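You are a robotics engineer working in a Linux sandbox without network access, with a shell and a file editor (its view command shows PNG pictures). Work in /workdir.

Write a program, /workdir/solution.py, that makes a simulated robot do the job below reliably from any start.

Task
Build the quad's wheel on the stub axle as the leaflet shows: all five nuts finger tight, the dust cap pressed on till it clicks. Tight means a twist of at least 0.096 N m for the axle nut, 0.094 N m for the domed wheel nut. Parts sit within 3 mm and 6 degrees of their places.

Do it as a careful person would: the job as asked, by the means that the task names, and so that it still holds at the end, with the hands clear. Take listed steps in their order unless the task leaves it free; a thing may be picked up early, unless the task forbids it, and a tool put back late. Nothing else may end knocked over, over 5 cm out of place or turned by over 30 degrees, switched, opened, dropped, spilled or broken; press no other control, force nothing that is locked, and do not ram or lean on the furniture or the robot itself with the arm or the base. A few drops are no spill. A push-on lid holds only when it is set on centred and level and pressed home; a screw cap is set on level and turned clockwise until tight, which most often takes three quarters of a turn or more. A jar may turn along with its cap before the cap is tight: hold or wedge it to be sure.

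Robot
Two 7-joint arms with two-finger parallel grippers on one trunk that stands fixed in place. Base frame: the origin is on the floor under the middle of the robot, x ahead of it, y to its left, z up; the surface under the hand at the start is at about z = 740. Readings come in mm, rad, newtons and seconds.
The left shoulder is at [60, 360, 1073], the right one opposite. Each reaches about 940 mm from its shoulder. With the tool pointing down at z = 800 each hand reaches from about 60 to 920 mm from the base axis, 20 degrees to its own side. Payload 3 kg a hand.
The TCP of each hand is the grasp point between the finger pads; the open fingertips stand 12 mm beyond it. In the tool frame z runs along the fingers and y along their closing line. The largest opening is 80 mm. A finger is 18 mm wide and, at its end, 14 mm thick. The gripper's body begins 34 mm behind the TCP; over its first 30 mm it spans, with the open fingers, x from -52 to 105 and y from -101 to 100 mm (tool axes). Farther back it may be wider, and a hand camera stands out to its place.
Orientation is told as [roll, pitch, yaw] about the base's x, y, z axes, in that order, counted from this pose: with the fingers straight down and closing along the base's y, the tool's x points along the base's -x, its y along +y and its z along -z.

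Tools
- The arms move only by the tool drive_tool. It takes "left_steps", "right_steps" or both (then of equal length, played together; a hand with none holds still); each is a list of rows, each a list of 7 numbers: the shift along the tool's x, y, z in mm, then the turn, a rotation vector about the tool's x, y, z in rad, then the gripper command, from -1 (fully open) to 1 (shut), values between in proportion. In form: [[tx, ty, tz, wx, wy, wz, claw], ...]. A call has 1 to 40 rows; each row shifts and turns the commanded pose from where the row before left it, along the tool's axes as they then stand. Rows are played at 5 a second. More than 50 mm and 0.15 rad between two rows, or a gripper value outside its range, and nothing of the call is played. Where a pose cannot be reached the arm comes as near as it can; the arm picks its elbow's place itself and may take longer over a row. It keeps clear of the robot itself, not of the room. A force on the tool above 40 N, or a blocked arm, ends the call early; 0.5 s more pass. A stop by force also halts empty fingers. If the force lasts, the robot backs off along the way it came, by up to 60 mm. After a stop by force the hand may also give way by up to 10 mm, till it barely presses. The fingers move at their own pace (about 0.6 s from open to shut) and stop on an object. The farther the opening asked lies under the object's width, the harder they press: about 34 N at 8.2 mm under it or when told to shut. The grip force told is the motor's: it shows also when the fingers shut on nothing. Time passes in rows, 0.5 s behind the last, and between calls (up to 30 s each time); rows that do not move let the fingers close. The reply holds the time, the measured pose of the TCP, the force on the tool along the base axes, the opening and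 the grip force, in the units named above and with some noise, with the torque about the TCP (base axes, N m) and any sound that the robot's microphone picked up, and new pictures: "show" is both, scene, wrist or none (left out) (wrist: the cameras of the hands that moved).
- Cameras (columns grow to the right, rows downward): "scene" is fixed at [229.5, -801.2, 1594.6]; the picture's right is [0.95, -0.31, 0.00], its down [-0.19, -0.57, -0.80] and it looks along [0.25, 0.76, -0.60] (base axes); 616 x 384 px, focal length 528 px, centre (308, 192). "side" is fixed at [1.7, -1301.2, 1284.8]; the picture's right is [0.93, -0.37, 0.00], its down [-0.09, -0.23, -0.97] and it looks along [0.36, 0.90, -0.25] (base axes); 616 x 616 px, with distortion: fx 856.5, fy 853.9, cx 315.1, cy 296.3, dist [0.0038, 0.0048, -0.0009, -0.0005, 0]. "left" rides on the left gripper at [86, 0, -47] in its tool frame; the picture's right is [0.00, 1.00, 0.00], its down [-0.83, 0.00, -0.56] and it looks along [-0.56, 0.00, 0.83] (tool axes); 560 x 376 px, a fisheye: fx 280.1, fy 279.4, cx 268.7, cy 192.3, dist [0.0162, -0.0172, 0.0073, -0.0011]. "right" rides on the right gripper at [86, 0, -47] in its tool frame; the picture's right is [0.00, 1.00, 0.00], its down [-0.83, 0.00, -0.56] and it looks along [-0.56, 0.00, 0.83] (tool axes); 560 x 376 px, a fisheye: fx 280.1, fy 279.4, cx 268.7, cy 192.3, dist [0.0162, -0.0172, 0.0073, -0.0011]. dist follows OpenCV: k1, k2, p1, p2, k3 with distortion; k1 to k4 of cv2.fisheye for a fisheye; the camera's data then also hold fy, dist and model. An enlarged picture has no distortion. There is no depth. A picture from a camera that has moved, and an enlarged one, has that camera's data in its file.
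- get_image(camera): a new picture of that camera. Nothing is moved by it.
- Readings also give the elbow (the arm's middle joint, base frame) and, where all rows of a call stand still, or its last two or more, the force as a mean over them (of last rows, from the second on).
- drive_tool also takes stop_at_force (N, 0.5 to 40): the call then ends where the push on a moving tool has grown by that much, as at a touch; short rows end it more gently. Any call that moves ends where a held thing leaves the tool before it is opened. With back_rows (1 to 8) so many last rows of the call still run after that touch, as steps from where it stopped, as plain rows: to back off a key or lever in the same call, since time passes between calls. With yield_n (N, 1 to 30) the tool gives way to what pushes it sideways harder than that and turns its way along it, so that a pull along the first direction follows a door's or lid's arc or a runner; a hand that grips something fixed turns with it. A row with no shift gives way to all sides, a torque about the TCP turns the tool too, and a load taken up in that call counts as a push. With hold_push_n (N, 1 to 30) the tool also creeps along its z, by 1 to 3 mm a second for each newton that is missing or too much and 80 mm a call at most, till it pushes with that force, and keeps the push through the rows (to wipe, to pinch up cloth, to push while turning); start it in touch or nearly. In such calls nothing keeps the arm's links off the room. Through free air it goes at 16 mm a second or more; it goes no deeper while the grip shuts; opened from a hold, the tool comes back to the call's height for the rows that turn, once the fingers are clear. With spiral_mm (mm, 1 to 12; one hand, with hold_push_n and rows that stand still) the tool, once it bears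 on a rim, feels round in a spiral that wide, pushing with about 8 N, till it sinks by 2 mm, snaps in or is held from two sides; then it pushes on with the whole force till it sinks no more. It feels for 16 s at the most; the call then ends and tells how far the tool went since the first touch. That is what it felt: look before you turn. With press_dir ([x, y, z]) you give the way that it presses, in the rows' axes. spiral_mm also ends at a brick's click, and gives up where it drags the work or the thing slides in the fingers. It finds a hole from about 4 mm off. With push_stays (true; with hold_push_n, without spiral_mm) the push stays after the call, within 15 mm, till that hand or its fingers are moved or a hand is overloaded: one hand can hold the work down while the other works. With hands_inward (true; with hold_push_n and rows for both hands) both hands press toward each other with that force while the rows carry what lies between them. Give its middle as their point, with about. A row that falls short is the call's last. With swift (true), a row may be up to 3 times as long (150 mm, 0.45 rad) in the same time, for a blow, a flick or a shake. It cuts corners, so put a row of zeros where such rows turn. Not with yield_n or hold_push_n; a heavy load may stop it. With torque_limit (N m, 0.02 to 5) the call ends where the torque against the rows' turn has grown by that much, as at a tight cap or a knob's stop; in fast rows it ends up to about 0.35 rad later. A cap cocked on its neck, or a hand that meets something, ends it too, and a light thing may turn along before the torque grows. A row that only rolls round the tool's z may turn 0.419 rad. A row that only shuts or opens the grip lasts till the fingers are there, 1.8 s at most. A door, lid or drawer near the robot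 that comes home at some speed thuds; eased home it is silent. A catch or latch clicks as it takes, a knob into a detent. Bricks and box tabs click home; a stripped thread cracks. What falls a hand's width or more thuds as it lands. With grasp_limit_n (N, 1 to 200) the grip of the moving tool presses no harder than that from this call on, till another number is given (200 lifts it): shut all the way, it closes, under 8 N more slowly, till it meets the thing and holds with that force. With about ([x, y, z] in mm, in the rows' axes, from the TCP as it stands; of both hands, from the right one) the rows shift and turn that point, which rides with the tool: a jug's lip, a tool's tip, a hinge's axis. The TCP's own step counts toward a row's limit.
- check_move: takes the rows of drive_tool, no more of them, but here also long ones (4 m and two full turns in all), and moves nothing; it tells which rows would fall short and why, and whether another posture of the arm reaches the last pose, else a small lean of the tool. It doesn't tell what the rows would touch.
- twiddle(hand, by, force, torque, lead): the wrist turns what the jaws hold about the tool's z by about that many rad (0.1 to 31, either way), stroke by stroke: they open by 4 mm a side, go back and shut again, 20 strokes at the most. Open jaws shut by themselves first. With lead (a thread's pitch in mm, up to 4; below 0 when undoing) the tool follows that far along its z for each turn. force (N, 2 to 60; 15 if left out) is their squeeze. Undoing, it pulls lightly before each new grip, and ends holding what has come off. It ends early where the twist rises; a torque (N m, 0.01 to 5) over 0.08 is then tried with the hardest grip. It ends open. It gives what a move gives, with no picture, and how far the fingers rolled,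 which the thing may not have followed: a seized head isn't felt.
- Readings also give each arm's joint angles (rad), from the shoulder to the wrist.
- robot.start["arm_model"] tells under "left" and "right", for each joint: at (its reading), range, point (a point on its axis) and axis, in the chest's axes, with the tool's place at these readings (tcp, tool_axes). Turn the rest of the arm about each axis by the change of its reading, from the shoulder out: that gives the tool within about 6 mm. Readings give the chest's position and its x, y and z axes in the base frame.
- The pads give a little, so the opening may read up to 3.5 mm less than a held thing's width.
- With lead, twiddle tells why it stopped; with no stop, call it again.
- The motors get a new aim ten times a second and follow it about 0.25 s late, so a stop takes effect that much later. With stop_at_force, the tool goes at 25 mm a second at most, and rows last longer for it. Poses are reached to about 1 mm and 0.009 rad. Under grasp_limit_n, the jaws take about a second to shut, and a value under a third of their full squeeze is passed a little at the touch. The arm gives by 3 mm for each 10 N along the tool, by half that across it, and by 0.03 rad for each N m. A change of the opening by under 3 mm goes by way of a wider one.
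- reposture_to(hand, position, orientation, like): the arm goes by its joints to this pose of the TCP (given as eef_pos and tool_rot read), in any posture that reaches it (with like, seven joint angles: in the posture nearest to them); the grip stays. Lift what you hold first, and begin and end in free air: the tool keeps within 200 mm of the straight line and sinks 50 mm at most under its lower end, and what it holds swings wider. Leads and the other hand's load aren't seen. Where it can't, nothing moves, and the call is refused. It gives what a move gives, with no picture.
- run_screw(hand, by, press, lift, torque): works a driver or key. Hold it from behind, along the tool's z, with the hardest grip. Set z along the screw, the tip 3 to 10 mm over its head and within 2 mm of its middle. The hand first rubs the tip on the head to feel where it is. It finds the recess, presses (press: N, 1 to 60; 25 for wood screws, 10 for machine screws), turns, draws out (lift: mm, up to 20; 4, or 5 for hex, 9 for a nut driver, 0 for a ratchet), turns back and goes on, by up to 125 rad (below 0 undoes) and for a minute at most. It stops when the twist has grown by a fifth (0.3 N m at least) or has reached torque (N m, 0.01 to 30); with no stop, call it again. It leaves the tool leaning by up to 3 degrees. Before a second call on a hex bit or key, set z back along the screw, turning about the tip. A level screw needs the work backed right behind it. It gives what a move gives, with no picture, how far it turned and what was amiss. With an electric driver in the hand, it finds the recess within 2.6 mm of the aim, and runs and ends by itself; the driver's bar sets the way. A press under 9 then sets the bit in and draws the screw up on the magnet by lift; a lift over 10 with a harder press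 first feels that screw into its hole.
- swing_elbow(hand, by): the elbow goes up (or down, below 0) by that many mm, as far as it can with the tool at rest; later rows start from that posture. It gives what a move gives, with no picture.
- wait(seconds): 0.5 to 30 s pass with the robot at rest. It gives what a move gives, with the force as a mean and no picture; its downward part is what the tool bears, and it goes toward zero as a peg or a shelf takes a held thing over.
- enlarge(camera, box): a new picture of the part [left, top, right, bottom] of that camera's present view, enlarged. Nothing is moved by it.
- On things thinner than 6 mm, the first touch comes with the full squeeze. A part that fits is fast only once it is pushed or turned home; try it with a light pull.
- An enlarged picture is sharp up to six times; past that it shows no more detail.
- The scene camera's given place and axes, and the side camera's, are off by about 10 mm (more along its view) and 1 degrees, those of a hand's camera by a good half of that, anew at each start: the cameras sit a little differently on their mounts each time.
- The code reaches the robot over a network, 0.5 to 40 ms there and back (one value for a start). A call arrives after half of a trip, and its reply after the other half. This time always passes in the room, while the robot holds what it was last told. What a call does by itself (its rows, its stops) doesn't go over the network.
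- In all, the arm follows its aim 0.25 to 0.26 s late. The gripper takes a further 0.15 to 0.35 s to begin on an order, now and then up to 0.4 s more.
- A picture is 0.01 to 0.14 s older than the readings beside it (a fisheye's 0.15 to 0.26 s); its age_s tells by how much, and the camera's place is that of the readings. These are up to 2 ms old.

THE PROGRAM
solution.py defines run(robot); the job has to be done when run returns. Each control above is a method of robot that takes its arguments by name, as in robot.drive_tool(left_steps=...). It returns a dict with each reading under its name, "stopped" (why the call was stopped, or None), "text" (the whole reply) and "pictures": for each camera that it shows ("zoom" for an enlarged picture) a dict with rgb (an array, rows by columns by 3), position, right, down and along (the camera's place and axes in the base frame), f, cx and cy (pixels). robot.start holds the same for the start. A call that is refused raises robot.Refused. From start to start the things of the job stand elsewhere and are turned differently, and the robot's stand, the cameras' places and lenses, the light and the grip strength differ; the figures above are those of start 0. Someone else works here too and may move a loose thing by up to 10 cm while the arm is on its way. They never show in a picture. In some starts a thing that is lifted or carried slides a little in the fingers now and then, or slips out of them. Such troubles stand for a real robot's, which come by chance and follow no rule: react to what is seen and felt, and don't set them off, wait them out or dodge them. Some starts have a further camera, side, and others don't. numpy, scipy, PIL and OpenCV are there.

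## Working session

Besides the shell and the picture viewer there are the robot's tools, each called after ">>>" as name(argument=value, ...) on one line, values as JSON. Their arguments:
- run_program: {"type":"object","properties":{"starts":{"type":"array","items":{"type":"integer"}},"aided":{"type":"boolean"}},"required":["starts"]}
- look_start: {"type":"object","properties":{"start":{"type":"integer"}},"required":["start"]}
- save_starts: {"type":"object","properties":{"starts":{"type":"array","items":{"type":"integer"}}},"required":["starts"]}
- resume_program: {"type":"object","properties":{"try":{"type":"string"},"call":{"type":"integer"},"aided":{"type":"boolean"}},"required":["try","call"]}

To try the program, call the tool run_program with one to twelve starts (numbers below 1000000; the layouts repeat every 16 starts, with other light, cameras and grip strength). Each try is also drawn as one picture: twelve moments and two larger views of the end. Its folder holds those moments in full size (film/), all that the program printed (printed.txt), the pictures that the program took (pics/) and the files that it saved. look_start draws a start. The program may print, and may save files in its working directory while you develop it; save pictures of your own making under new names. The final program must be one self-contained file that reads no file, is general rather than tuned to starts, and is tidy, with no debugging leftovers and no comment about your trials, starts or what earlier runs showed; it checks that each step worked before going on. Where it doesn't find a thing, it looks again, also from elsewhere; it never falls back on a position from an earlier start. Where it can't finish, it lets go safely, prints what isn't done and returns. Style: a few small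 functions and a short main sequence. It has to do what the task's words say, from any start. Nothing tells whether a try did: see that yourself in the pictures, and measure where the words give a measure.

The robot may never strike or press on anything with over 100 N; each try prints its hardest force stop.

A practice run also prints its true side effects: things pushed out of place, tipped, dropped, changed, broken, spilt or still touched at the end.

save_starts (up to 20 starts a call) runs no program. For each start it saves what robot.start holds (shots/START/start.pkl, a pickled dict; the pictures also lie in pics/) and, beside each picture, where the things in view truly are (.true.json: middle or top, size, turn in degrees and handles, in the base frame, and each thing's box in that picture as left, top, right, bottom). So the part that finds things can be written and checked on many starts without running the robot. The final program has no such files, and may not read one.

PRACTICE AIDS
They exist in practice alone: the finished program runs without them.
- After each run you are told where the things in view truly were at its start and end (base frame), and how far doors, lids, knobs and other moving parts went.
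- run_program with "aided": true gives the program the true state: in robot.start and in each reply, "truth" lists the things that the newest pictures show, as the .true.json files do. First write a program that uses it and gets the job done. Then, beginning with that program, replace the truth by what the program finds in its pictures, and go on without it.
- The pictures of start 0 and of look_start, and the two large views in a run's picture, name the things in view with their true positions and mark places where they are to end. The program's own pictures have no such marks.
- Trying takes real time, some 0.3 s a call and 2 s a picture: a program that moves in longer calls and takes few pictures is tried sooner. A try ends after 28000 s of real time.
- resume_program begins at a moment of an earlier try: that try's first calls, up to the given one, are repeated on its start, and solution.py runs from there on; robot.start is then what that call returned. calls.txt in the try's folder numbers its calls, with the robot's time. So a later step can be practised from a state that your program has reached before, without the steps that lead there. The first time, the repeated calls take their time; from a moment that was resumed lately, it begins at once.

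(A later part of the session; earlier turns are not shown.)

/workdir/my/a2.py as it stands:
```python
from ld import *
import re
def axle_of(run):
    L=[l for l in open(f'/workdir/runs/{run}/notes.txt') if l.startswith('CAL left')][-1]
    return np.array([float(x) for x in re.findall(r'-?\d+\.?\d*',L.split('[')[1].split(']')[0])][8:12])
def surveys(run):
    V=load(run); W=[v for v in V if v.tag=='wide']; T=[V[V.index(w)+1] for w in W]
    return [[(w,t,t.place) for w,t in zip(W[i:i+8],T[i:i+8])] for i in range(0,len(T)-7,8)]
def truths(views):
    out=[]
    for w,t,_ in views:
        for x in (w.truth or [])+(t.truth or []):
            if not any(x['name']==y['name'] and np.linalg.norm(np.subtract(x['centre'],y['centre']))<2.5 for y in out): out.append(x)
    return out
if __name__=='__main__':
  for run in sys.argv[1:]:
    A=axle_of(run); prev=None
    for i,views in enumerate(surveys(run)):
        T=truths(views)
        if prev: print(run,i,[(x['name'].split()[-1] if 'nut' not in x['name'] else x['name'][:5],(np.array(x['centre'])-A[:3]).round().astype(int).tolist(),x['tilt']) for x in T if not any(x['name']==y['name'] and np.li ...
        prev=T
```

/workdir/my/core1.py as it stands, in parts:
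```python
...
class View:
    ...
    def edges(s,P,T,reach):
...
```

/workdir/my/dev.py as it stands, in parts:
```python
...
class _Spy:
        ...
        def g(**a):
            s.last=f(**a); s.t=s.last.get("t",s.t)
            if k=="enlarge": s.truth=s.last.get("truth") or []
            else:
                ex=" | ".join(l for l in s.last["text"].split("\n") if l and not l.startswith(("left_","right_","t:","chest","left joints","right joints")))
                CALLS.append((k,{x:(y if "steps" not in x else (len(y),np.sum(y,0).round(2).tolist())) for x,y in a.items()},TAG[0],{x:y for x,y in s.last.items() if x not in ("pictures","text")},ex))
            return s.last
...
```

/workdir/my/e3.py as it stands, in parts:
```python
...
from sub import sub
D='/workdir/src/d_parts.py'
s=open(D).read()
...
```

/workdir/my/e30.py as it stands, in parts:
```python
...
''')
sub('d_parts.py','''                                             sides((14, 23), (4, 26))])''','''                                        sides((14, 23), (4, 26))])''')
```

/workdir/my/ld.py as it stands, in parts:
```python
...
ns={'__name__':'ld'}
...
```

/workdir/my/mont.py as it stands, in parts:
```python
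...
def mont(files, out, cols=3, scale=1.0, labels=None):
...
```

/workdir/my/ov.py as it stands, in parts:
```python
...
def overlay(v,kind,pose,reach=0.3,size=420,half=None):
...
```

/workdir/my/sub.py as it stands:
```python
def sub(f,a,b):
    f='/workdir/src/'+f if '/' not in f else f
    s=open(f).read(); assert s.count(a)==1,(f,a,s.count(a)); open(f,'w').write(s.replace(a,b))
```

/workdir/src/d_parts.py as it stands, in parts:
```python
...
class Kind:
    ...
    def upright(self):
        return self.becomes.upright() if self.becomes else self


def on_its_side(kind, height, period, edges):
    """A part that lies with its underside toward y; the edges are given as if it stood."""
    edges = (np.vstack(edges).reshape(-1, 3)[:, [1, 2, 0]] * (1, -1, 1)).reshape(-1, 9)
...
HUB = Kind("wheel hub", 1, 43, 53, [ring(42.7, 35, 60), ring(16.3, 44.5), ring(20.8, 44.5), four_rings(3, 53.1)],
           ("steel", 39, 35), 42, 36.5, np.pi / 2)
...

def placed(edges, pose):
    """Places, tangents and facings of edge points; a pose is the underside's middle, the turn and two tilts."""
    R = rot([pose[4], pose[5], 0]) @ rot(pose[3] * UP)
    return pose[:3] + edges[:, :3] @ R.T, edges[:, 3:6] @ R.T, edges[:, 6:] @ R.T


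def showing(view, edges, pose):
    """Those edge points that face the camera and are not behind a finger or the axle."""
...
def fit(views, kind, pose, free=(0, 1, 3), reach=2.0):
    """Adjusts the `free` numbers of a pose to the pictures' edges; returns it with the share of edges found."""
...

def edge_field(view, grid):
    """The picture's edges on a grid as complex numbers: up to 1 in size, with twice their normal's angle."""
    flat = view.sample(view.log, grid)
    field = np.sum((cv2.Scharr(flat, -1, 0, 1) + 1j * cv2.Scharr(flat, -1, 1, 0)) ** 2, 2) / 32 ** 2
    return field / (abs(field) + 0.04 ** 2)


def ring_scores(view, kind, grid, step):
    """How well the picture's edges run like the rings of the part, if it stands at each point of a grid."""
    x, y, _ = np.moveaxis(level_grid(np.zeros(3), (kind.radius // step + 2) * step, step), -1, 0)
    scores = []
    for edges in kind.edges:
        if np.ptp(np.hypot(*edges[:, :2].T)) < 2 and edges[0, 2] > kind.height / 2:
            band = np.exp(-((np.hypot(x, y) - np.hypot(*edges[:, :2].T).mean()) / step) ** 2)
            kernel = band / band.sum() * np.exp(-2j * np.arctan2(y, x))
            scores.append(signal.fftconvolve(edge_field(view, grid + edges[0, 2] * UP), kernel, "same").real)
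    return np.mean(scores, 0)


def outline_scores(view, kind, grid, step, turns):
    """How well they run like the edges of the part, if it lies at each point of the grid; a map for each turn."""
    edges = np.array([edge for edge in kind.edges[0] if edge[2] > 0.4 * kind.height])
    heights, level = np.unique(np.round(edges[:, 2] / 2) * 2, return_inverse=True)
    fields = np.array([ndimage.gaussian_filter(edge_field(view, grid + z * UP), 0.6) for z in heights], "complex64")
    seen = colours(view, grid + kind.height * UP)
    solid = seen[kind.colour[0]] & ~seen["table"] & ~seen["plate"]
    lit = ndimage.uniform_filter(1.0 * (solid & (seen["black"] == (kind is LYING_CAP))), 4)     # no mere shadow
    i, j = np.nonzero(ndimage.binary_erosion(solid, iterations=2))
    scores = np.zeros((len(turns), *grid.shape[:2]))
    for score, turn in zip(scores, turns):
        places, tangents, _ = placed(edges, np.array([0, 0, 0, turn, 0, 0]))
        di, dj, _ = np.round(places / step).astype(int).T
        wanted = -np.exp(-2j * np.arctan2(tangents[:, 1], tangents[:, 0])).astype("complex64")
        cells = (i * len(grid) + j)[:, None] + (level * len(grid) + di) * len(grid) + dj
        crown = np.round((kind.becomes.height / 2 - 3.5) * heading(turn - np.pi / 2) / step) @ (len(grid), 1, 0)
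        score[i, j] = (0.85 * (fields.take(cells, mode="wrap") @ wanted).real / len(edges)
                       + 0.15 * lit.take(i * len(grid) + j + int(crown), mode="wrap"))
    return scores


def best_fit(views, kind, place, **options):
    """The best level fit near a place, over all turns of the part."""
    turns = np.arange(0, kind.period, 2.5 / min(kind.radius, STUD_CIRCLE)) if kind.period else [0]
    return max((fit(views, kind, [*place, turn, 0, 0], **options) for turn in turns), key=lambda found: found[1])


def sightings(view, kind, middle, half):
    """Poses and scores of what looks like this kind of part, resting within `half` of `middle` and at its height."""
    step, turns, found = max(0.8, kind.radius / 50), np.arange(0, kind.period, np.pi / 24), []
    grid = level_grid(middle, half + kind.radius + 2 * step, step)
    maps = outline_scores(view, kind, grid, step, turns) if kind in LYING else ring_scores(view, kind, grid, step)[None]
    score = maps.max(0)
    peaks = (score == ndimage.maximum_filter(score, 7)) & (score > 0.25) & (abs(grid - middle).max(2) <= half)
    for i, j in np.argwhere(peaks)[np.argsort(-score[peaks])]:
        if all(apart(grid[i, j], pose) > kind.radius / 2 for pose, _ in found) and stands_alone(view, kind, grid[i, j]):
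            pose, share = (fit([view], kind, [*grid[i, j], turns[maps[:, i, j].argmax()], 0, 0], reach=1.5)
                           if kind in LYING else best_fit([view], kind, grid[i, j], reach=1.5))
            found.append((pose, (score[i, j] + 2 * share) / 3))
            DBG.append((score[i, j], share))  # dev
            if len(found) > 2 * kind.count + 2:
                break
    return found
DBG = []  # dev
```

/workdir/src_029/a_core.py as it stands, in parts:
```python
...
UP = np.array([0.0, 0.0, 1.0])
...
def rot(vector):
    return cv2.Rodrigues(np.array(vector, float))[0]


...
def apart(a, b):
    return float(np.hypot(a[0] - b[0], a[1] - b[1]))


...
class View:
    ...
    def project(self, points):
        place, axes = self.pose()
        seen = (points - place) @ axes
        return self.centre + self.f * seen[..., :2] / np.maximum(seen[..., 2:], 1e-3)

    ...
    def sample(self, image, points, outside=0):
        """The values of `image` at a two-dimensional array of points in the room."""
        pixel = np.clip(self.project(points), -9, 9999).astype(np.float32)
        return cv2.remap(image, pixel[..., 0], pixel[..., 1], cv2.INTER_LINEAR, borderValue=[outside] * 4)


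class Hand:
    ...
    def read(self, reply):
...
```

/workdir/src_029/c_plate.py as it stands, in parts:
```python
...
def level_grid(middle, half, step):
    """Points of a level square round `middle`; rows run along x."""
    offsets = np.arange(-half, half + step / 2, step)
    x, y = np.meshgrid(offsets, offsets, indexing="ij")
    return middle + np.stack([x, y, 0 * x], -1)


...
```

```bash
cd /workdir; grep -h "stroke\|first\|twists" runs/030_start31/notes.txt runs/030_start36/notes.txt | sed -e 's/np.float64//g' -e 's/  */ /g' | cut -c1-150
```

```text
408 first 8.1 -5.25 [ 0.2 -2.1 1.3] 
420 stroke [ 0.28 -0.54] tips 82.1 82.2 81.0 way 6.9 -5.23 15.9 0.0 [ 1.2 0.4 -1.6] False
431 stroke [ 0.28 -0.24] tips 80.9 81.1 79.8 way 5.6 -5.23 15.8 0.01 [ 3.1 -3.6 -0.3] False
441 stroke [-0.12 -0.14] tips 79.6 79.9 78.6 way 4.4 -5.24 16.3 0.01 [ 1.2 -1.6 -0.1] False
452 stroke [-0.52 -0.24] tips 78.4 78.2 77.1 way 3.1 -5.23 16.0 -0.04 [ 1. -2.6 1.1] False
461 stroke [ 0.18 -0.44] tips 77.1 77.2 76.0 way 1.9 -5.24 15.8 -0.02 [-2.7 -1. 0.9] False
473 stroke [ 0.18 -0.44] tips 75.9 75.9 74.7 way 0.6 -5.24 16.1 -0.02 [3.7 0.7 0.2] False
484 stroke [-0.22 -0.54] tips 74.8 74.9 74.5 way 0.4 -0.95 15.9 0.04 [ 0.1 -0.7 0.5] True
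 twists [(0.18), (0.19), (0.22)] w 15.8 z 74.7 F [ 0.4 -1.2 -0.4]
801 first 6.0 -5.24 [-1.3 -1. 3.6] 
813 stroke [ 0. -1.08] tips 93.0 92.8 92.5 way 5.0 -5.23 12.0 0.03 [ 2.8 -0.1 -0.4] False
823 stroke [-0.6 -0.48] tips 92.0 92.1 90.9 way 3.9 -5.24 11.9 -0.02 [-3.8 -0.7 0.4] False
832 stroke [ 0.7 -0.88] tips 90.9 91.3 90.0 way 2.9 -5.24 12.0 0.04 [-3. 0.5 0.6] False
842 stroke [0.6 0.52] tips 89.9 89.8 88.6 way 1.8 -5.24 11.8 0.01 [-2.7 -0.6 0.9] False
859 stroke [-0.7 -2.68] tips 89.6 89.2 88.5 way 0.9 -4.45 12.1 0.01 [-0.2 0.8 -1. ] True
 twists [(-0.03), (0.01), (-0.01), (-0.01), (0.08), (-0.01), (0.03), (0.04), (0.01)] w 11.7 z 90.1 F [ 3.6 -1. 1.3]
879 stroke [-1.8 -0.08] tips 89.5 90.0 88.6 way -0.0 -4.98 11.7 -0.02 [-2.4 0. 0.9] False
890 stroke [ 0.8 -1.08] tips 88.6 89.0 88.7 way -0.8 -3.56 12.0 -0.02 [0.6 0.1 0.8] True
 twists [(0.09), (0.14), (0.22)] w 11.7 z 89.1 F [ 0.7 -5.9 -0.2]
944 first 6.3 -5.25 [-1.3 0.7 2.4] 
957 stroke [-0.53 -0.38] tips 93.3 93.5 92.6 way 5.3 -5.23 12.1 0.0 [ 3.3 1.3 -1.7] False
969 stroke [-0.33 -1.88] tips 92.3 92.8 92.2 way 4.2 -5.24 11.9 -0.02 [-0.5 0.5 -0.5] False
978 stroke [-0.13 0.12] tips 91.2 91.6 90.7 way 3.2 -5.22 12.1 0.0 [-0.9 1. 0.5] False
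989 stroke [-0.33 -0.58] tips 90.2 90.0 89.0 way 2.1 -5.24 12.1 0.0 [ 3.3 -0.5 0.3] False
998 stroke [-0.53 -0.38] tips 89.6 89.7 88.8 way 1.1 -5.23 11.9 -0.01 [ 0.8 -0.1 -1.7] False
1015 stroke [-0.13 1.12] tips 89.6 89.0 88.3 way 0.1 -5.24 11.8 0.06 [0.1 1.4 0.1] False
1024 stroke [-1.13 -3.18] tips 88.7 88.7 88.7 way -0.2 -1.36 12.1 -0.27 [-1.8 -7.4 -0.1] True
 twists [(0.1), (0.09), (0.15), (0.19)] w 12.0 z 88.8 F [ 4.4 4.7 -1. ]
1071 first 6.0 -5.23 [0.7 1.1 2.1] 
1083 stroke [ 0.86 -0.31] tips 93.0 92.3 91.5 way 5.0 -5.24 12.0 -0.01 [-0.5 2.1 -0.3] False
1092 stroke [ 0.46 -0.01] tips 92.0 92.8 91.7 way 3.9 -5.23 11.8 0.0 [-2.3 -0.3 0.2] False
1102 stroke [ 0.36 -0.01] tips 90.9 91.3 90.5 way 2.9 -5.24 11.8 0.01 [-0.8 -0.3 -2.8] False
1113 stroke [-0.54 0.49] tips 89.9 90.1 89.0 way 1.8 -5.24 12.1 -0.05 [0.7 1.1 0. ] False
1130 stroke [-1.54 -0.21] tips 89.6 89.6 89.3 way 0.8 -5.23 11.9 -0.01 [-0.7 1. -2.2] False
1146 stroke [ 0.46 -0.21] tips 89.4 88.6 88.2 way 0.2 -2.87 11.8 -0.02 [1.6 0.3 0.3] True
 twists [(0.0), (0.03), (0.03), (-0.01), (-0.03)] w 11.7 z 89.0 F [-0.7 -1.7 -0.2]
1165 stroke [0.76 0.09] tips 88.8 88.9 88.8 way -0.3 -2.6 11.7 0.04 [-0.3 0.3 0.8] True
 twists [(-0.01), (-0.01), (0.01), (0.02), (0.02)] w 11.8 z 89.3 F [ 0. -0.1 -1.6]
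1184 stroke [0.56 0.09] tips 88.6 89.2 88.9 way -0.5 -1.18 11.8 -0.07 [-3.3 0.3 0. ] True
 twists [(0.06), (0.1), (0.16), (0.17)] w 11.7 z 89.1 F [ 6.1 -0.1 0.3]
1237 first 6.0 -5.24 [-1.4 1.9 2.9] 
1249 stroke [ 0.89 -0.07] tips 93.0 93.2 92.2 way 5.0 -5.24 12.1 0.03 [-1. -1.8 0. ] False
1257 stroke [0.29 0.03] tips 92.0 92.4 91.7 way 3.9 -5.23 12.0 0.02 [-0.1 0.3 -0.4] False
1268 stroke [-0.61 0.53] tips 90.9 91.1 90.5 way 2.9 -5.24 12.1 0.02 [-0.7 0.7 -1.9] False
1280 stroke [-1.71 0.53] tips 89.9 90.6 89.8 way 1.8 -5.23 12.1 0.04 [-1.3 0.5 -0.3] False
1297 stroke [-0.31 -0.27] tips 89.6 89.4 88.5 way 0.8 -5.24 12.0 -0.01 [ 1.4 -0.4 -1.4] False
1314 stroke [ 0.39 -0.27] tips 89.4 89.4 88.4 way -0.2 -5.23 12.4 -0.02 [-0.2 1.9 0. ] False
1323 stroke [0.59 0.33] tips 88.6 88.9 88.4 way -0.5 -1.37 11.9 -0.12 [ 3. -2. 0.2] True
 twists [(0.0), (0.05), (0.11), (0.0), (0.14), (0.0), (0.0), (0.13), (0.0), (0.11), (0.1), (0.11), (0.12), (0.1)] w 9.6 z 91.3 F [-3.4 2.3 0.1]
1348 stroke [-0.31 -1.97] tips 88.6 91.2 95.8 way -0.8 -1.66 0.0 0.02 [-0.8 0.4 2. ] True
 twists [(0.0), (0.07), (0.12), (0.0), (0.17), (0.0), (0.12), (0.14), (0.0), (0.07), (0.12), (0.11), (0.11), (0.15)] w 9.6 z 91.0 F [-2.8 2.4 1.1]
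1373 stroke [ 1.29 -3.47] tips 88.6 90.9 96.1 way -1.2 -1.82 0.1 0.01 [-0.8 -0.4 0.1] True
 twists [(0.2), (0.25)] w 12.3 z 88.6 F [-8. 3.1 0.6]
494 first 8.2 -5.23 [2.9 0.3 3.3] 
504 stroke [-0.21 0.08] tips 82.2 82.6 81.3 way 6.9 -5.24 15.9 -0.05 [ 1.7 1.6 -0.8] False
512 stroke [-0.61 0.08] tips 80.9 82.0 80.8 way 5.7 -5.24 15.6 0.0 [ 5.6 -0.9 0.6] False
523 stroke [-0.11 -0.02] tips 79.7 80.1 79.2 way 4.4 -5.23 16.4 0.0 [ 1.5 -0.6 -2.6] False
534 stroke [-0.01 -0.22] tips 78.4 78.4 77.4 way 3.2 -5.24 16.4 -0.01 [-0.7 1.1 -0.1] False
544 stroke [-0.11 0.18] tips 77.2 77.3 76.3 way 1.9 -5.23 16.1 0.0 [ 3.6 -2.2 0. ] False
555 stroke [-0.31 -0.22] tips 75.9 75.9 75.0 way 0.7 -5.24 16.2 -0.02 [ 3.6 -0.3 -5.5] False
567 stroke [ 0.39 -0.22] tips 74.9 74.7 74.5 way 0.5 -0.9 16.1 -0.01 [-0.3 0.9 1.1] True
 twists [(0.13), (0.15), (0.16)] w 16.2 z 75.1 F [ 0. -0.6 0.7]
827 first 6.0 -5.25 [-0.5 0.9 2.9] 
840 stroke [-0.74 -0.17] tips 93.0 93.0 92.7 way 5.0 -5.24 12.2 0.01 [ 0.1 0.3 -1.5] False
851 stroke [-0.84 0.43] tips 92.0 92.3 91.7 way 3.9 -5.23 12.1 -0.01 [ 0. -0.2 -2.4] False
861 stroke [-0.54 0.23] tips 90.9 91.7 91.1 way 2.9 -5.23 12.1 -0.02 [ 0.4 -0.1 0. ] False
872 stroke [-0.14 -0.57] tips 89.9 90.6 89.7 way 1.8 -5.24 12.2 0.03 [ 0.1 0.3 -0.2] False
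883 stroke [-1.04 0.33] tips 89.6 89.9 89.0 way 0.8 -5.23 12.2 -0.05 [ 0.9 -0.5 -0.3] False
895 stroke [-0.44 -0.47] tips 89.4 89.2 88.6 way -0.3 -5.24 11.8 -0.01 [-0.5 0.4 0.4] False
910 stroke [ 0.26 -0.47] tips 88.6 88.2 88.1 way -0.5 -1.2 12.1 -0.03 [-0.4 2.2 0. ] True
 twists [(0.08), (0.05), (0.11), (0.11), (0.21)] w 12.1 z 89.1 F [ 1.7 -5.2 0.8]
968 first 6.1 -5.25 [-0.3 0.1 3. ] 
982 stroke [-0.56 -0.65] tips 93.1 92.8 91.9 way 5.1 -5.23 11.9 -0.01 [ 0.9 0.6 -0.3] False
992 stroke [-0.26 -0.05] tips 92.1 92.6 92.0 way 4.0 -5.24 12.2 0.01 [ 1.9 0.2 -2.5] False
1003 stroke [ 0.14 -0.25] tips 91.0 91.2 90.6 way 3.0 -5.23 12.1 -0.04 [ 1.1 -0.4 0. ] False
1013 stroke [ 0.74 -0.55] tips 90.0 90.7 90.5 way 1.9 -5.24 12.2 0.01 [ 1.3 -0.2 -1.8] False
1029 stroke [-0.56 0.25] tips 89.6 89.1 88.2 way 0.9 -5.24 12.0 0.01 [-2. 1.5 -0.2] False
1039 stroke [ 0.94 -0.65] tips 89.5 89.3 89.0 way -0.1 -5.23 12.2 -0.02 [-1.1 0.2 0. ] False
1050 stroke [0.14 0.85] tips 88.6 88.9 88.9 way -0.4 -1.28 12.3 -0.08 [-0.1 0.5 0. ] True
 twists [(0.04), (0.15), (0.12), (0.17)] w 12.5 z 88.5 F [4.1 4.2 0.1]
1100 first 6.3 -5.24 [2. 2.1 2.7] 
1112 stroke [-0.21 -0.5 ] tips 93.3 92.8 92.0 way 5.3 -5.23 12.1 0.05 [ 0.6 -1.2 0. ] False
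1122 stroke [ 0.09 -0.1 ] tips 92.3 92.7 91.8 way 4.2 -5.24 12.2 -0.01 [-1.9 -1.5 -0.2] False
1132 stroke [-0.01 0.1 ] tips 91.2 92.0 90.7 way 3.2 -5.23 12.0 0.02 [0.3 0.3 0.1] False
1141 stroke [0.49 0.4 ] tips 90.2 90.3 89.5 way 2.1 -5.23 12.3 0.02 [-1.4 -1. 0. ] False
1153 stroke [0.79 0.1 ] tips 89.6 89.5 88.5 way 1.1 -5.24 12.2 -0.02 [-0.1 0.9 -0.7] False
1163 stroke [ 0.59 -0.2 ] tips 89.6 89.5 88.7 way 0.1 -5.24 12.1 0.03 [ 0.3 -0.7 -2.6] False
1173 stroke [ 0.59 -0.9 ] tips 88.7 88.5 88.1 way -0.2 -1.4 12.1 -0.04 [-2.2 -0.3 -0.3] True
 twists [(0.11), (0.19), (0.22)] w 12.2 z 88.8 F [ 6.8 -3.1 0.2]
1282 first 6.3 -5.24 [-0.1 0.5 2.2] 
1294 stroke [ 0.02 -0.21] tips 93.3 92.5 91.5 way 5.3 -5.23 12.2 0.02 [-0.2 1.2 0. ] False
1305 stroke [0.72 0.29] tips 92.3 93.0 92.0 way 4.2 -5.24 12.0 0.03 [-0.1 -0.1 -0.8] False
1318 stroke [-0.48 0.79] tips 91.2 92.1 91.5 way 3.2 -5.24 12.3 -0.02 [-0.7 -0.8 0.2] False
1328 stroke [ 0.32 -0.31] tips 90.2 89.9 89.5 way 2.1 -5.23 12.2 -0.02 [ 0.3 0.9 -0.5] False
1341 stroke [-0.28 -0.41] tips 89.6 90.0 89.0 way 1.1 -5.24 12.2 -0.02 [-1.1 0. 0.3] False
1351 stroke [-0.48 -0.01] tips 89.6 89.4 88.7 way 0.1 -5.23 12.2 -0.03 [0.5 0.7 0.7] False
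1363 stroke [1.12 0.19] tips 88.7 89.1 89.0 way -0.2 -1.36 12.2 -0.14 [ 4.2 -1.2 -0.1] True
 twists [(0.01), (0.06), (0.07), (0.16), (0.17), (0.27)] w 12.7 z 88.3 F [-7.6 3.3 0.8]
```

View /workdir/my/o.png

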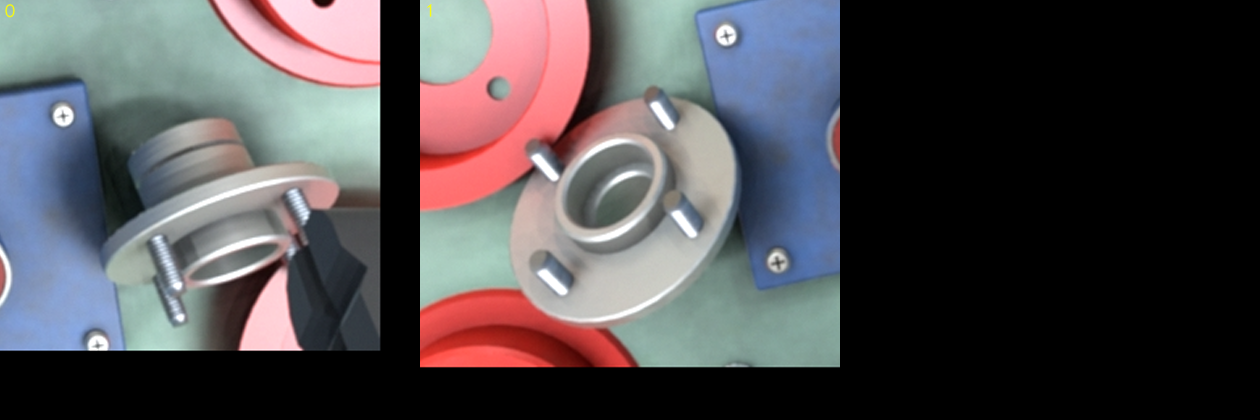

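```bash
cd /workdir; cat > my/e31.py <<'EOF'
from sub import sub
sub('d_parts.py','''        return self.becomes.upright() if self.becomes else self
''','''        return self.becomes.upright() if self.becomes else self

    def rings(self):
        return [edges for edges in self.edges if np.ptp(np.hypot(*edges[:, :2].T)) < 2]
''')
sub('d_parts.py','''def placed(edges, pose):
    """Places, tangents and facings of edge points; a pose is the underside's middle, the turn and two tilts."""
    R = rot([pose[4], pose[5], 0]) @ rot(pose[3] * UP)
''','''def axes_of(pose):
    """A part's axes. Its pose is the middle of its underside, its turn, and two numbers of a lean."""
    return rot([pose[4], pose[5], 0]) @ rot(pose[3] * UP)


def placed(edges, pose):
    """Places, tangents and facings of edge points."""
    R = axes_of(pose)
''')
sub('d_parts.py','''def edge_field(view, grid):
    """The picture's edges on a grid as complex numbers: up to 1 in size, with twice their normal's angle."""
    flat = view.sample(view.log, grid)
    field = np.sum((cv2.Scharr(flat, -1, 0, 1) + 1j * cv2.Scharr(flat, -1, 1, 0)) ** 2, 2) / 32 ** 2
''','''def edge_field(image):
    """An image's edges as complex numbers: up to 1 in size, with twice their normal's angle."""
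    field = np.sum((cv2.Scharr(image, -1, 0, 1) + 1j * cv2.Scharr(image, -1, 1, 0)) ** 2, 2) / 32 ** 2
''')
sub('d_parts.py','''    for edges in kind.edges:
        if np.ptp(np.hypot(*edges[:, :2].T)) < 2 and edges[0, 2] > kind.height / 2:
''','''    for edges in kind.rings():
        if edges[0, 2] > kind.height / 2:
''')
sub('d_parts.py','''            scores.append(signal.fftconvolve(edge_field(view, grid + edges[0, 2] * UP), kernel, "same").real)
''','''            field = edge_field(view.sample(view.log, grid + edges[0, 2] * UP))
            scores.append(signal.fftconvolve(field, kernel, "same").real)
''')
sub('d_parts.py','''    fields = np.array([ndimage.gaussian_filter(edge_field(view, grid + z * UP), 0.6) for z in heights], "complex64")
''','''    fields = np.array([ndimage.gaussian_filter(edge_field(view.sample(view.log, grid + z * UP)), 0.6)
                       for z in heights], "complex64")
''')
sub('d_parts.py','''def best_fit(views, kind, place, **options):
    """The best level fit near a place, over all turns of the part."""
''','''def best_fit(views, kind, place, lean=(0, 0), **options):
    """The best fit near a place, over all turns of the part."""
''')
sub('d_parts.py','[*place, turn, 0, 0], **options)','[*place, turn, *lean], **options)')
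sub('d_parts.py','''    return found
DBG''','''    return found


def leaning_sightings(view, kind, middle, half):
    """Poses and scores of what looks like this large part, tipped or propped up on other things."""
    field = ndimage.gaussian_filter(edge_field(view.log), 1.5 * view.f / np.linalg.norm(middle - view.pose()[0]))
    field, rings = np.dstack([field.real, field.imag]).astype(np.float32), np.vstack(kind.rings())[::3]
    shifts, guesses = level_grid(np.zeros(3), half, 3.5).reshape(-1, 1, 3), []
    leans = [lean for lean in level_grid(np.zeros(3), 1, 0.125).reshape(-1, 3)[:, :2] if np.hypot(*lean) < 1.02]
    for pose in (np.r_[middle + z * UP, 0, lean] for z in (15, 45, 80) for lean in leans):
        places, tangents, _ = placed(showing(view, rings, pose), pose)
        wanted = -np.exp(-2j * np.arctan2(*(view.project(places + tangents) - view.project(places)).T))
        scores = (view.sample(field, places + shifts).view("complex64")[..., 0] @ wanted).real / len(rings)
        guesses.append((scores.max(), pose[:3] + shifts[scores.argmax(), 0], pose[4:]))
    return [best_fit([view], kind, place, lean, free=range(6), reach=4)
            for score, place, lean in sorted(guesses, key=lambda guess: -guess[0])[:4] if DBG.append(score) or score > 0.1]
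DBG''')
EOF
cd my; python3 e31.py; cat > r2.py <<'EOF'
from a2 import *
from ov import overlay
import time
S=surveys('030_start55'); print(len(S)); ims=[]
for k in (2,3,4):
  for wide,tile,middle in S[k]:
    if apart(middle,(695,156))<190:
      for v in (wide,tile):
        t=time.time(); ns['DBG'].clear(); R=leaning_sightings(v,HUB,middle,115); print(k,middle,v.rgb.shape,round(v.f),round(time.time()-t,1),np.round(ns['DBG'],2))
        for p,s in R[:4]: print('    ',p,round(np.hypot(*p[4:]),2),round(s,2))
        if R: p,s=max(R,key=lambda r:r[1]); ims.append(overlay(v,HUB,p,half=70,size=300))
mont(ims,'o.png',4)
EOF
timeout 550 python3 r2.py
```

```text
7
2 [822.81 235.09 740.  ] (560, 560, 3) 283 19.7 [0.58 0.57 0.56 0.56]
     [926.21 292.68 774.82   0.22  -0.     0.5 ] 0.5 0.77
     [923.06 294.06 783.22   1.35   0.05   0.5 ] 0.5 0.72
     [904.45 292.04 819.78   0.61   0.04   0.51] 0.51 0.69
     [926.16 170.1  775.53   1.6   -0.38   0.27] 0.47 0.55
2 [822.81 235.09 740.  ] (560, 560, 3) 547 22.0 [0.46 0.45 0.44 0.44]
     [925.09 293.47 778.72   0.15   0.03   0.49] 0.5 0.58
     [902.22 289.54 824.41   0.81  -0.01   0.49] 0.49 0.54
     [904.4  294.15 818.98   0.49   0.11   0.49] 0.5 0.56
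     [923.71 293.83 781.5    0.09   0.07   0.49] 0.5 0.57
2 [822.81  35.09 740.  ] (560, 560, 3) 283 19.2 [0.64 0.63 0.62 0.62]
     [784.37  77.76 788.6    0.69   0.24   0.2 ] 0.31 0.48
     [783.99  77.37 788.51   0.18   0.23   0.21] 0.31 0.47
     [784.42  77.57 788.31   0.79   0.24   0.19] 0.31 0.48
     [784.12  77.44 788.76   0.79   0.24   0.2 ] 0.31 0.48
2 [822.81  35.09 740.  ] (560, 560, 3) 548 20.6 [0.49 0.49 0.48 0.48]
     [785.17  78.95 792.22   2.17   0.28   0.18] 0.34 0.42
     [785.37  78.93 792.18   1.92   0.28   0.18] 0.33 0.42
     [784.84  78.71 792.72   1.82   0.28   0.19] 0.34 0.42
     [784.98  78.99 793.95   1.9    0.29   0.19] 0.35 0.4
2 [602.81  35.09 740.  ] (560, 560, 3) 283 17.0 [0.75 0.75 0.75 0.74]
     [621.46  99.22 774.93   0.77   0.56  -0.18] 0.59 0.6
     [618.73  89.57 766.86   0.64   0.22  -0.09] 0.24 0.65
     [618.84  90.02 766.88   0.58   0.23  -0.09] 0.25 0.66
     [627.98  92.92 770.74   0.49   0.34  -0.38] 0.5 0.61
2 [602.81  35.09 740.  ] (560, 560, 3) 547 20.3 [0.58 0.58 0.58 0.58]
     [619.    92.35 749.09   0.64   0.31  -0.1 ] 0.32 0.49
     [619.42  90.68 770.18  -0.01   0.27  -0.12] 0.3 0.54
     [618.15  91.71 770.43   0.58   0.31  -0.08] 0.32 0.55
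     [617.97  92.73 771.66   0.3    0.35  -0.07] 0.36 0.53
2 [602.81 235.09 740.  ] (560, 560, 3) 283 18.5 [0.61 0.6  0.59 0.58]
     [715.15 160.54 756.94   0.98   0.16  -0.87] 0.89 0.95
     [714.85 160.86 757.53   0.24   0.17  -0.87] 0.88 0.82
     [714.84 171.19 742.03   0.96   0.46  -0.75] 0.88 0.75
     [614.81 136.27 789.66   0.29   0.16  -0.02] 0.16 0.57
2 [602.81 235.09 740.  ] (560, 560, 3) 548 20.8 [0.54 0.52 0.52 0.51]
     [715.13 160.63 756.85   0.98   0.16  -0.87] 0.89 0.89
     [716.67 168.57 735.73   0.97   0.43  -0.74] 0.85 0.61
     [715.14 160.65 756.87   0.98   0.16  -0.87] 0.89 0.89
     [715.15 160.5  756.64   0.3    0.16  -0.87] 0.89 0.75
3 [797.81 275.09 740.  ] (560, 560, 3) 283 18.2 [0.56 0.54 0.52 0.52]
     [898.79 296.04 821.93   0.9   -0.03   0.4 ] 0.4 0.7
     [890.27 294.44 829.03   1.48  -0.15   0.54] 0.56 0.63
     [895.25 297.36 822.82   1.26  -0.01   0.5 ] 0.5 0.61
     [901.34 298.67 818.     0.89  -0.09   0.39] 0.4 0.68
3 [797.81 275.09 740.  ] (560, 560, 3) 508 20.2 [0.27 0.27 0.27 0.27]
     [697.11 213.79 757.35   0.87  -0.82  -0.2 ] 0.85 0.4
     [701.16 251.06 766.59   0.14  -1.05   0.11] 1.05 0.33
     [726.36 249.14 788.11   0.84  -1.05   0.13] 1.06 0.28
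     [703.51 212.72 773.75   1.21  -0.97  -0.33] 1.02 0.42
3 [797.81  75.09 740.  ] (560, 560, 3) 283 17.8 [0.59 0.59 0.59 0.58]
     [810.96  99.2  763.37   0.65   0.48  -0.58] 0.75 0.47
     [783.33  94.72 755.81   0.66   0.42   0.11] 0.43 0.56
     [806.85  80.97 761.86   0.89   0.07  -0.49] 0.49 0.57
     [786.6   98.91 762.83   0.76   0.54   0.04] 0.54 0.56
3 [797.81  75.09 740.  ] (560, 560, 3) 509 20.2 [0.47 0.47 0.46 0.46]
     [782.83  87.94 796.79   0.04   0.28   0.12] 0.3 0.43
     [777.25  91.63 758.4    0.77   0.34   0.26] 0.43 0.42
     [806.1   77.4  746.98   0.76  -0.03  -0.43] 0.43 0.41
     [790.77  78.85 757.22   0.64   0.    -0.08] 0.08 0.37
3 [577.81  75.09 740.  ] (560, 560, 3) 283 17.5 [0.71 0.71 0.71 0.71]
     [610.93 100.92 762.98   0.61   0.36   0.03] 0.36 0.6
     [617.91  90.49 765.15   0.6    0.08  -0.18] 0.2 0.66
     [618.62  89.41 765.68  -0.06   0.04  -0.21] 0.21 0.61
     [618.61  91.56 765.85   0.73   0.12  -0.21] 0.24 0.64
3 [577.81  75.09 740.  ] (560, 560, 3) 509 18.6 [0.58 0.58 0.58 0.58]
     [617.86  98.2  751.87   0.74   0.33  -0.21] 0.39 0.49
     [618.51  90.39 767.25   0.46   0.08  -0.21] 0.23 0.57
     [618.96  90.87 767.58  -0.01   0.1   -0.23] 0.25 0.58
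     [619.68  90.13 768.04   0.18   0.07  -0.26] 0.27 0.55
3 [577.81 275.09 740.  ] (560, 560, 3) 283 18.5 [0.46 0.45 0.45 0.44]
     [697.71 180.22 771.07   1.4    0.4   -0.65] 0.77 0.63
     [591.97 161.67 812.93   0.25   0.21   0.15] 0.26 0.4
     [590.47 156.84 814.17   0.33   0.13   0.21] 0.25 0.41
     [595.53 154.41 808.81   0.4    0.17   0.22] 0.28 0.45
3 [577.81 275.09 740.  ] (560, 560, 3) 508 17.7 [0.4  0.38 0.38 0.37]
     [693.56 190.85 786.98   1.24   0.56  -0.66] 0.87 0.49
     [683.66 194.62 790.04   1.5    0.56  -0.51] 0.76 0.49
     [699.23 182.88 788.18   0.32   0.37  -0.74] 0.83 0.48
     [695.43 175.74 777.82   1.05   0.16  -0.61] 0.63 0.5
4 [772.81 315.09 740.  ] (560, 560, 3) 283 17.0 [0.53 0.49 0.45 0.44]
     [887.93 302.23 823.15   1.35  -0.17   0.48] 0.51 0.61
     [891.19 301.36 818.67   1.21  -0.02   0.47] 0.47 0.58
     [888.   306.22 820.41   0.35  -0.05   0.41] 0.41 0.59
     [889.31 203.84 818.51   1.25  -0.43   0.2 ] 0.48 0.55
4 [772.81 315.09 740.  ] (560, 560, 3) 473 18.7 [0.28 0.28 0.27 0.27]
     [660.24 259.27 750.96   1.48   0.34   0.81] 0.88 0.42
     [661.75 267.9  749.38   0.18   0.58   0.75] 0.95 0.4
     [660.31 262.97 748.89   0.23   0.52   0.72] 0.89 0.4
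     [668.73 270.39 788.87   1.15   0.3    0.96] 1.01 0.38
4 [772.81 115.09 740.  ] (560, 560, 3) 283 18.5 [0.6  0.59 0.58 0.58]
     [790.21  77.34 782.51   0.68  -0.18  -0.2 ] 0.27 0.49
     [783.55  99.54 758.31   0.78   0.42   0.01] 0.42 0.53
     [790.67  77.89 782.39   0.73  -0.17  -0.21] 0.27 0.5
     [782.2   82.05 765.1   -0.99  -0.01   0.04] 0.04 0.5
4 [772.81 115.09 740.  ] (560, 560, 3) 473 17.6 [0.5  0.48 0.48 0.48]
     [789.4   75.94 785.44   0.36  -0.22  -0.19] 0.29 0.45
     [784.84  98.95 755.3    0.62   0.4   -0.02] 0.4 0.4
     [776.24  92.3  754.62   0.76   0.23   0.2 ] 0.3 0.43
     [789.16  76.1  784.61   0.7   -0.22  -0.18] 0.28 0.45
4 [552.81 115.09 740.  ] (560, 560, 3) 283 16.9 [0.7  0.7  0.69 0.68]
     [619.76  87.77 764.67   0.7   -0.21  -0.35] 0.41 0.65
     [620.85  88.29 765.51   0.46  -0.19  -0.39] 0.44 0.66
     [621.02  89.29 764.71   0.88  -0.15  -0.39] 0.42 0.65
     [619.96  93.41 762.51  -0.09   0.01  -0.35] 0.35 0.62
4 [552.81 115.09 740.  ] (560, 560, 3) 474 20.8 [0.58 0.57 0.56 0.55]
     [619.9   88.18 765.47   1.18  -0.19  -0.35] 0.4 0.6
     [619.94  88.32 765.02   1.17  -0.18  -0.35] 0.39 0.61
     [620.24  92.95 760.86   0.3    0.02  -0.35] 0.35 0.51
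     [620.6   87.75 766.85   0.23  -0.21  -0.39] 0.44 0.58
```

```bash
cd /workdir/my; python3 - <<'EOF'
s=open('/workdir/src/d_parts.py').read()
a=s.index('def leaning_sightings'); b=s.index('DBG = []')
s=s[:a]+'''def leaning_sighting(views, kind, middle):
    """The best pose and its score for a large part that is tipped, or propped up on other things, near a place."""
    rings, shifts = replace(kind, edges=kind.rings(), period=0), level_grid(middle, 70, 3.5).reshape(-1, 1, 3) - middle
    leans = [lean for lean in level_grid(np.zeros(3), 1, 0.125).reshape(-1, 3) if np.hypot(*lean[:2]) < 1.02]
    poses = [np.r_[middle + z * UP - rot(lean)[:, 2] * kind.height / 2, 0, lean[:2]]
             for z in range(20, 125, 12) for lean in leans]
    scores = np.zeros((len(poses), len(shifts)))
    for view in views:
        field = ndimage.gaussian_filter(edge_field(view.log), 1.5 * view.f / np.linalg.norm(middle - view.pose()[0]))
        field = np.dstack([field.real, field.imag]).astype(np.float32)
        for score, pose in zip(scores, poses):
            places, tangents, _ = placed(showing(view, np.vstack(rings.edges)[::4], pose), pose)
            wanted = -np.exp(-2j * np.arctan2(*(view.project(places + tangents) - view.project(places)).T))
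            score += (view.sample(field, places + shifts).view("complex64")[..., 0] @ wanted).real
    guesses = [poses[k] + np.r_[shifts[scores[k].argmax(), 0], 0, 0, 0] for k in np.argsort(-scores.max(1))[:60]]
    DBG.append([(round(float(s), 1), *fit(views, rings, guess, range(6), 4)) for s, guess in zip(np.sort(-scores.max(1)), guesses)])  # dev
    pose, _ = max((fit(views, rings, guess, range(6), 4) for guess in guesses), key=lambda found: found[1])
    return best_fit(views, kind, pose[:3], pose[4:], free=range(6))
'''+s[b:].replace('DBG = []','DBG = []')
open('/workdir/src/d_parts.py','w').write(s)
EOF
cat > r2.py <<'EOF'
from a2 import *
from ov import overlay
import time
S=surveys('030_start55'); print(len(S)); ims=[]; at=np.array([689,146,740.])
for k in map(int,sys.argv[1:]):
    views=[w for w,t,m in sorted(S[k],key=lambda x:apart(x[2],at))[:2]]
    t=time.time(); ns['DBG'].clear(); p,s=leaning_sighting(views,HUB,at); print(k,round(time.time()-t,1),p,round(np.hypot(*p[4:]),2),round(s,2))
    print('    ',[(g[0],round(g[2],2),int(apart(g[1],(715,160.6))<3)) for g in ns['DBG'][0]][:60:3])
    ims+=[overlay(v,HUB,p,half=70,size=300) for v in views]
mont(ims,f'o{sys.argv[1]}.png',4)
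EOF
export OMP_NUM_THREADS=1 OPENBLAS_NUM_THREADS=1; (timeout 550 python3 r2.py 2 3 > r2a.txt &  timeout 550 python3 r2.py 4 1 > r2b.txt; wait); cat r2a.txt r2b.txt
```

```text
7
2 43.0 [715.58 160.   754.43   0.98   0.17  -0.86] 0.88 0.95
     [(-48.4, 0.96, 1), (-42.9, 0.96, 1), (-41.6, 0.96, 1), (-39.6, 0.7, 0), (-38.9, 0.96, 1), (-38.6, 0.96, 1), (-38.2, 0.56, 0), (-37.3, 0.48, 0), (-37.1, 0.55, 0), (-36.9, 0.44, 0), (-36.9, 0.96, 1), (-36.7, 0.95, 1), (-36.6, 0.68, 0), (-36.2, 0.74, 0), (-36.1, 0.5, 0), (-35.8, 0.53, 0), (-35.4, 0.65, 0), (-35.3, 0.61, 0), (-34.9, 0.96, 1), (-34.9, 0.44, 0)]
3 42.9 [715.32 159.44 755.64   0.98   0.16  -0.87] 0.88 0.86
     [(-43.4, 0.93, 1), (-37.9, 0.91, 1), (-36.2, 0.93, 1), (-35.3, 0.41, 0), (-35.1, 0.53, 0), (-35.0, 0.45, 0), (-34.6, 0.52, 0), (-34.2, 0.56, 0), (-33.9, 0.5, 0), (-33.8, 0.93, 1), (-33.4, 0.47, 0), (-33.3, 0.45, 0), (-32.9, 0.41, 0), (-32.8, 0.75, 0), (-32.3, 0.49, 0), (-32.2, 0.57, 0), (-31.9, 0.49, 0), (-31.8, 0.36, 0), (-31.7, 0.5, 0), (-31.6, 0.5, 0)]
7
4 45.3 [714.7  159.6  755.04   0.97   0.16  -0.85] 0.87 0.8
     [(-38.2, 0.87, 1), (-35.6, 0.48, 0), (-34.7, 0.47, 0), (-34.2, 0.54, 0), (-34.0, 0.46, 0), (-33.7, 0.49, 0), (-33.3, 0.49, 0), (-32.8, 0.46, 0), (-32.7, 0.46, 0), (-32.5, 0.39, 0), (-32.2, 0.47, 0), (-32.1, 0.51, 0), (-31.8, 0.5, 0), (-31.6, 0.47, 0), (-31.5, 0.56, 0), (-31.1, 0.47, 0), (-30.9, 0.46, 0), (-30.9, 0.38, 0), (-30.7, 0.49, 0), (-30.6, 0.47, 0)]
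1 44.6 [640.31  89.55 766.36   0.24  -0.12  -0.87] 0.88 0.51
     [(-35.9, 0.5, 0), (-34.8, 0.47, 0), (-34.3, 0.47, 0), (-34.0, 0.46, 0), (-33.7, 0.46, 0), (-33.4, 0.49, 0), (-33.2, 0.47, 0), (-32.9, 0.46, 0), (-32.7, 0.44, 0), (-32.6, 0.39, 0), (-32.4, 0.52, 0), (-32.3, 0.49, 0), (-31.7, 0.47, 0), (-31.5, 0.52, 0), (-31.3, 0.47, 0), (-31.0, 0.42, 0), (-30.9, 0.49, 0), (-30.7, 0.47, 0), (-30.5, 0.44, 0), (-30.0, 0.45, 0)]
```

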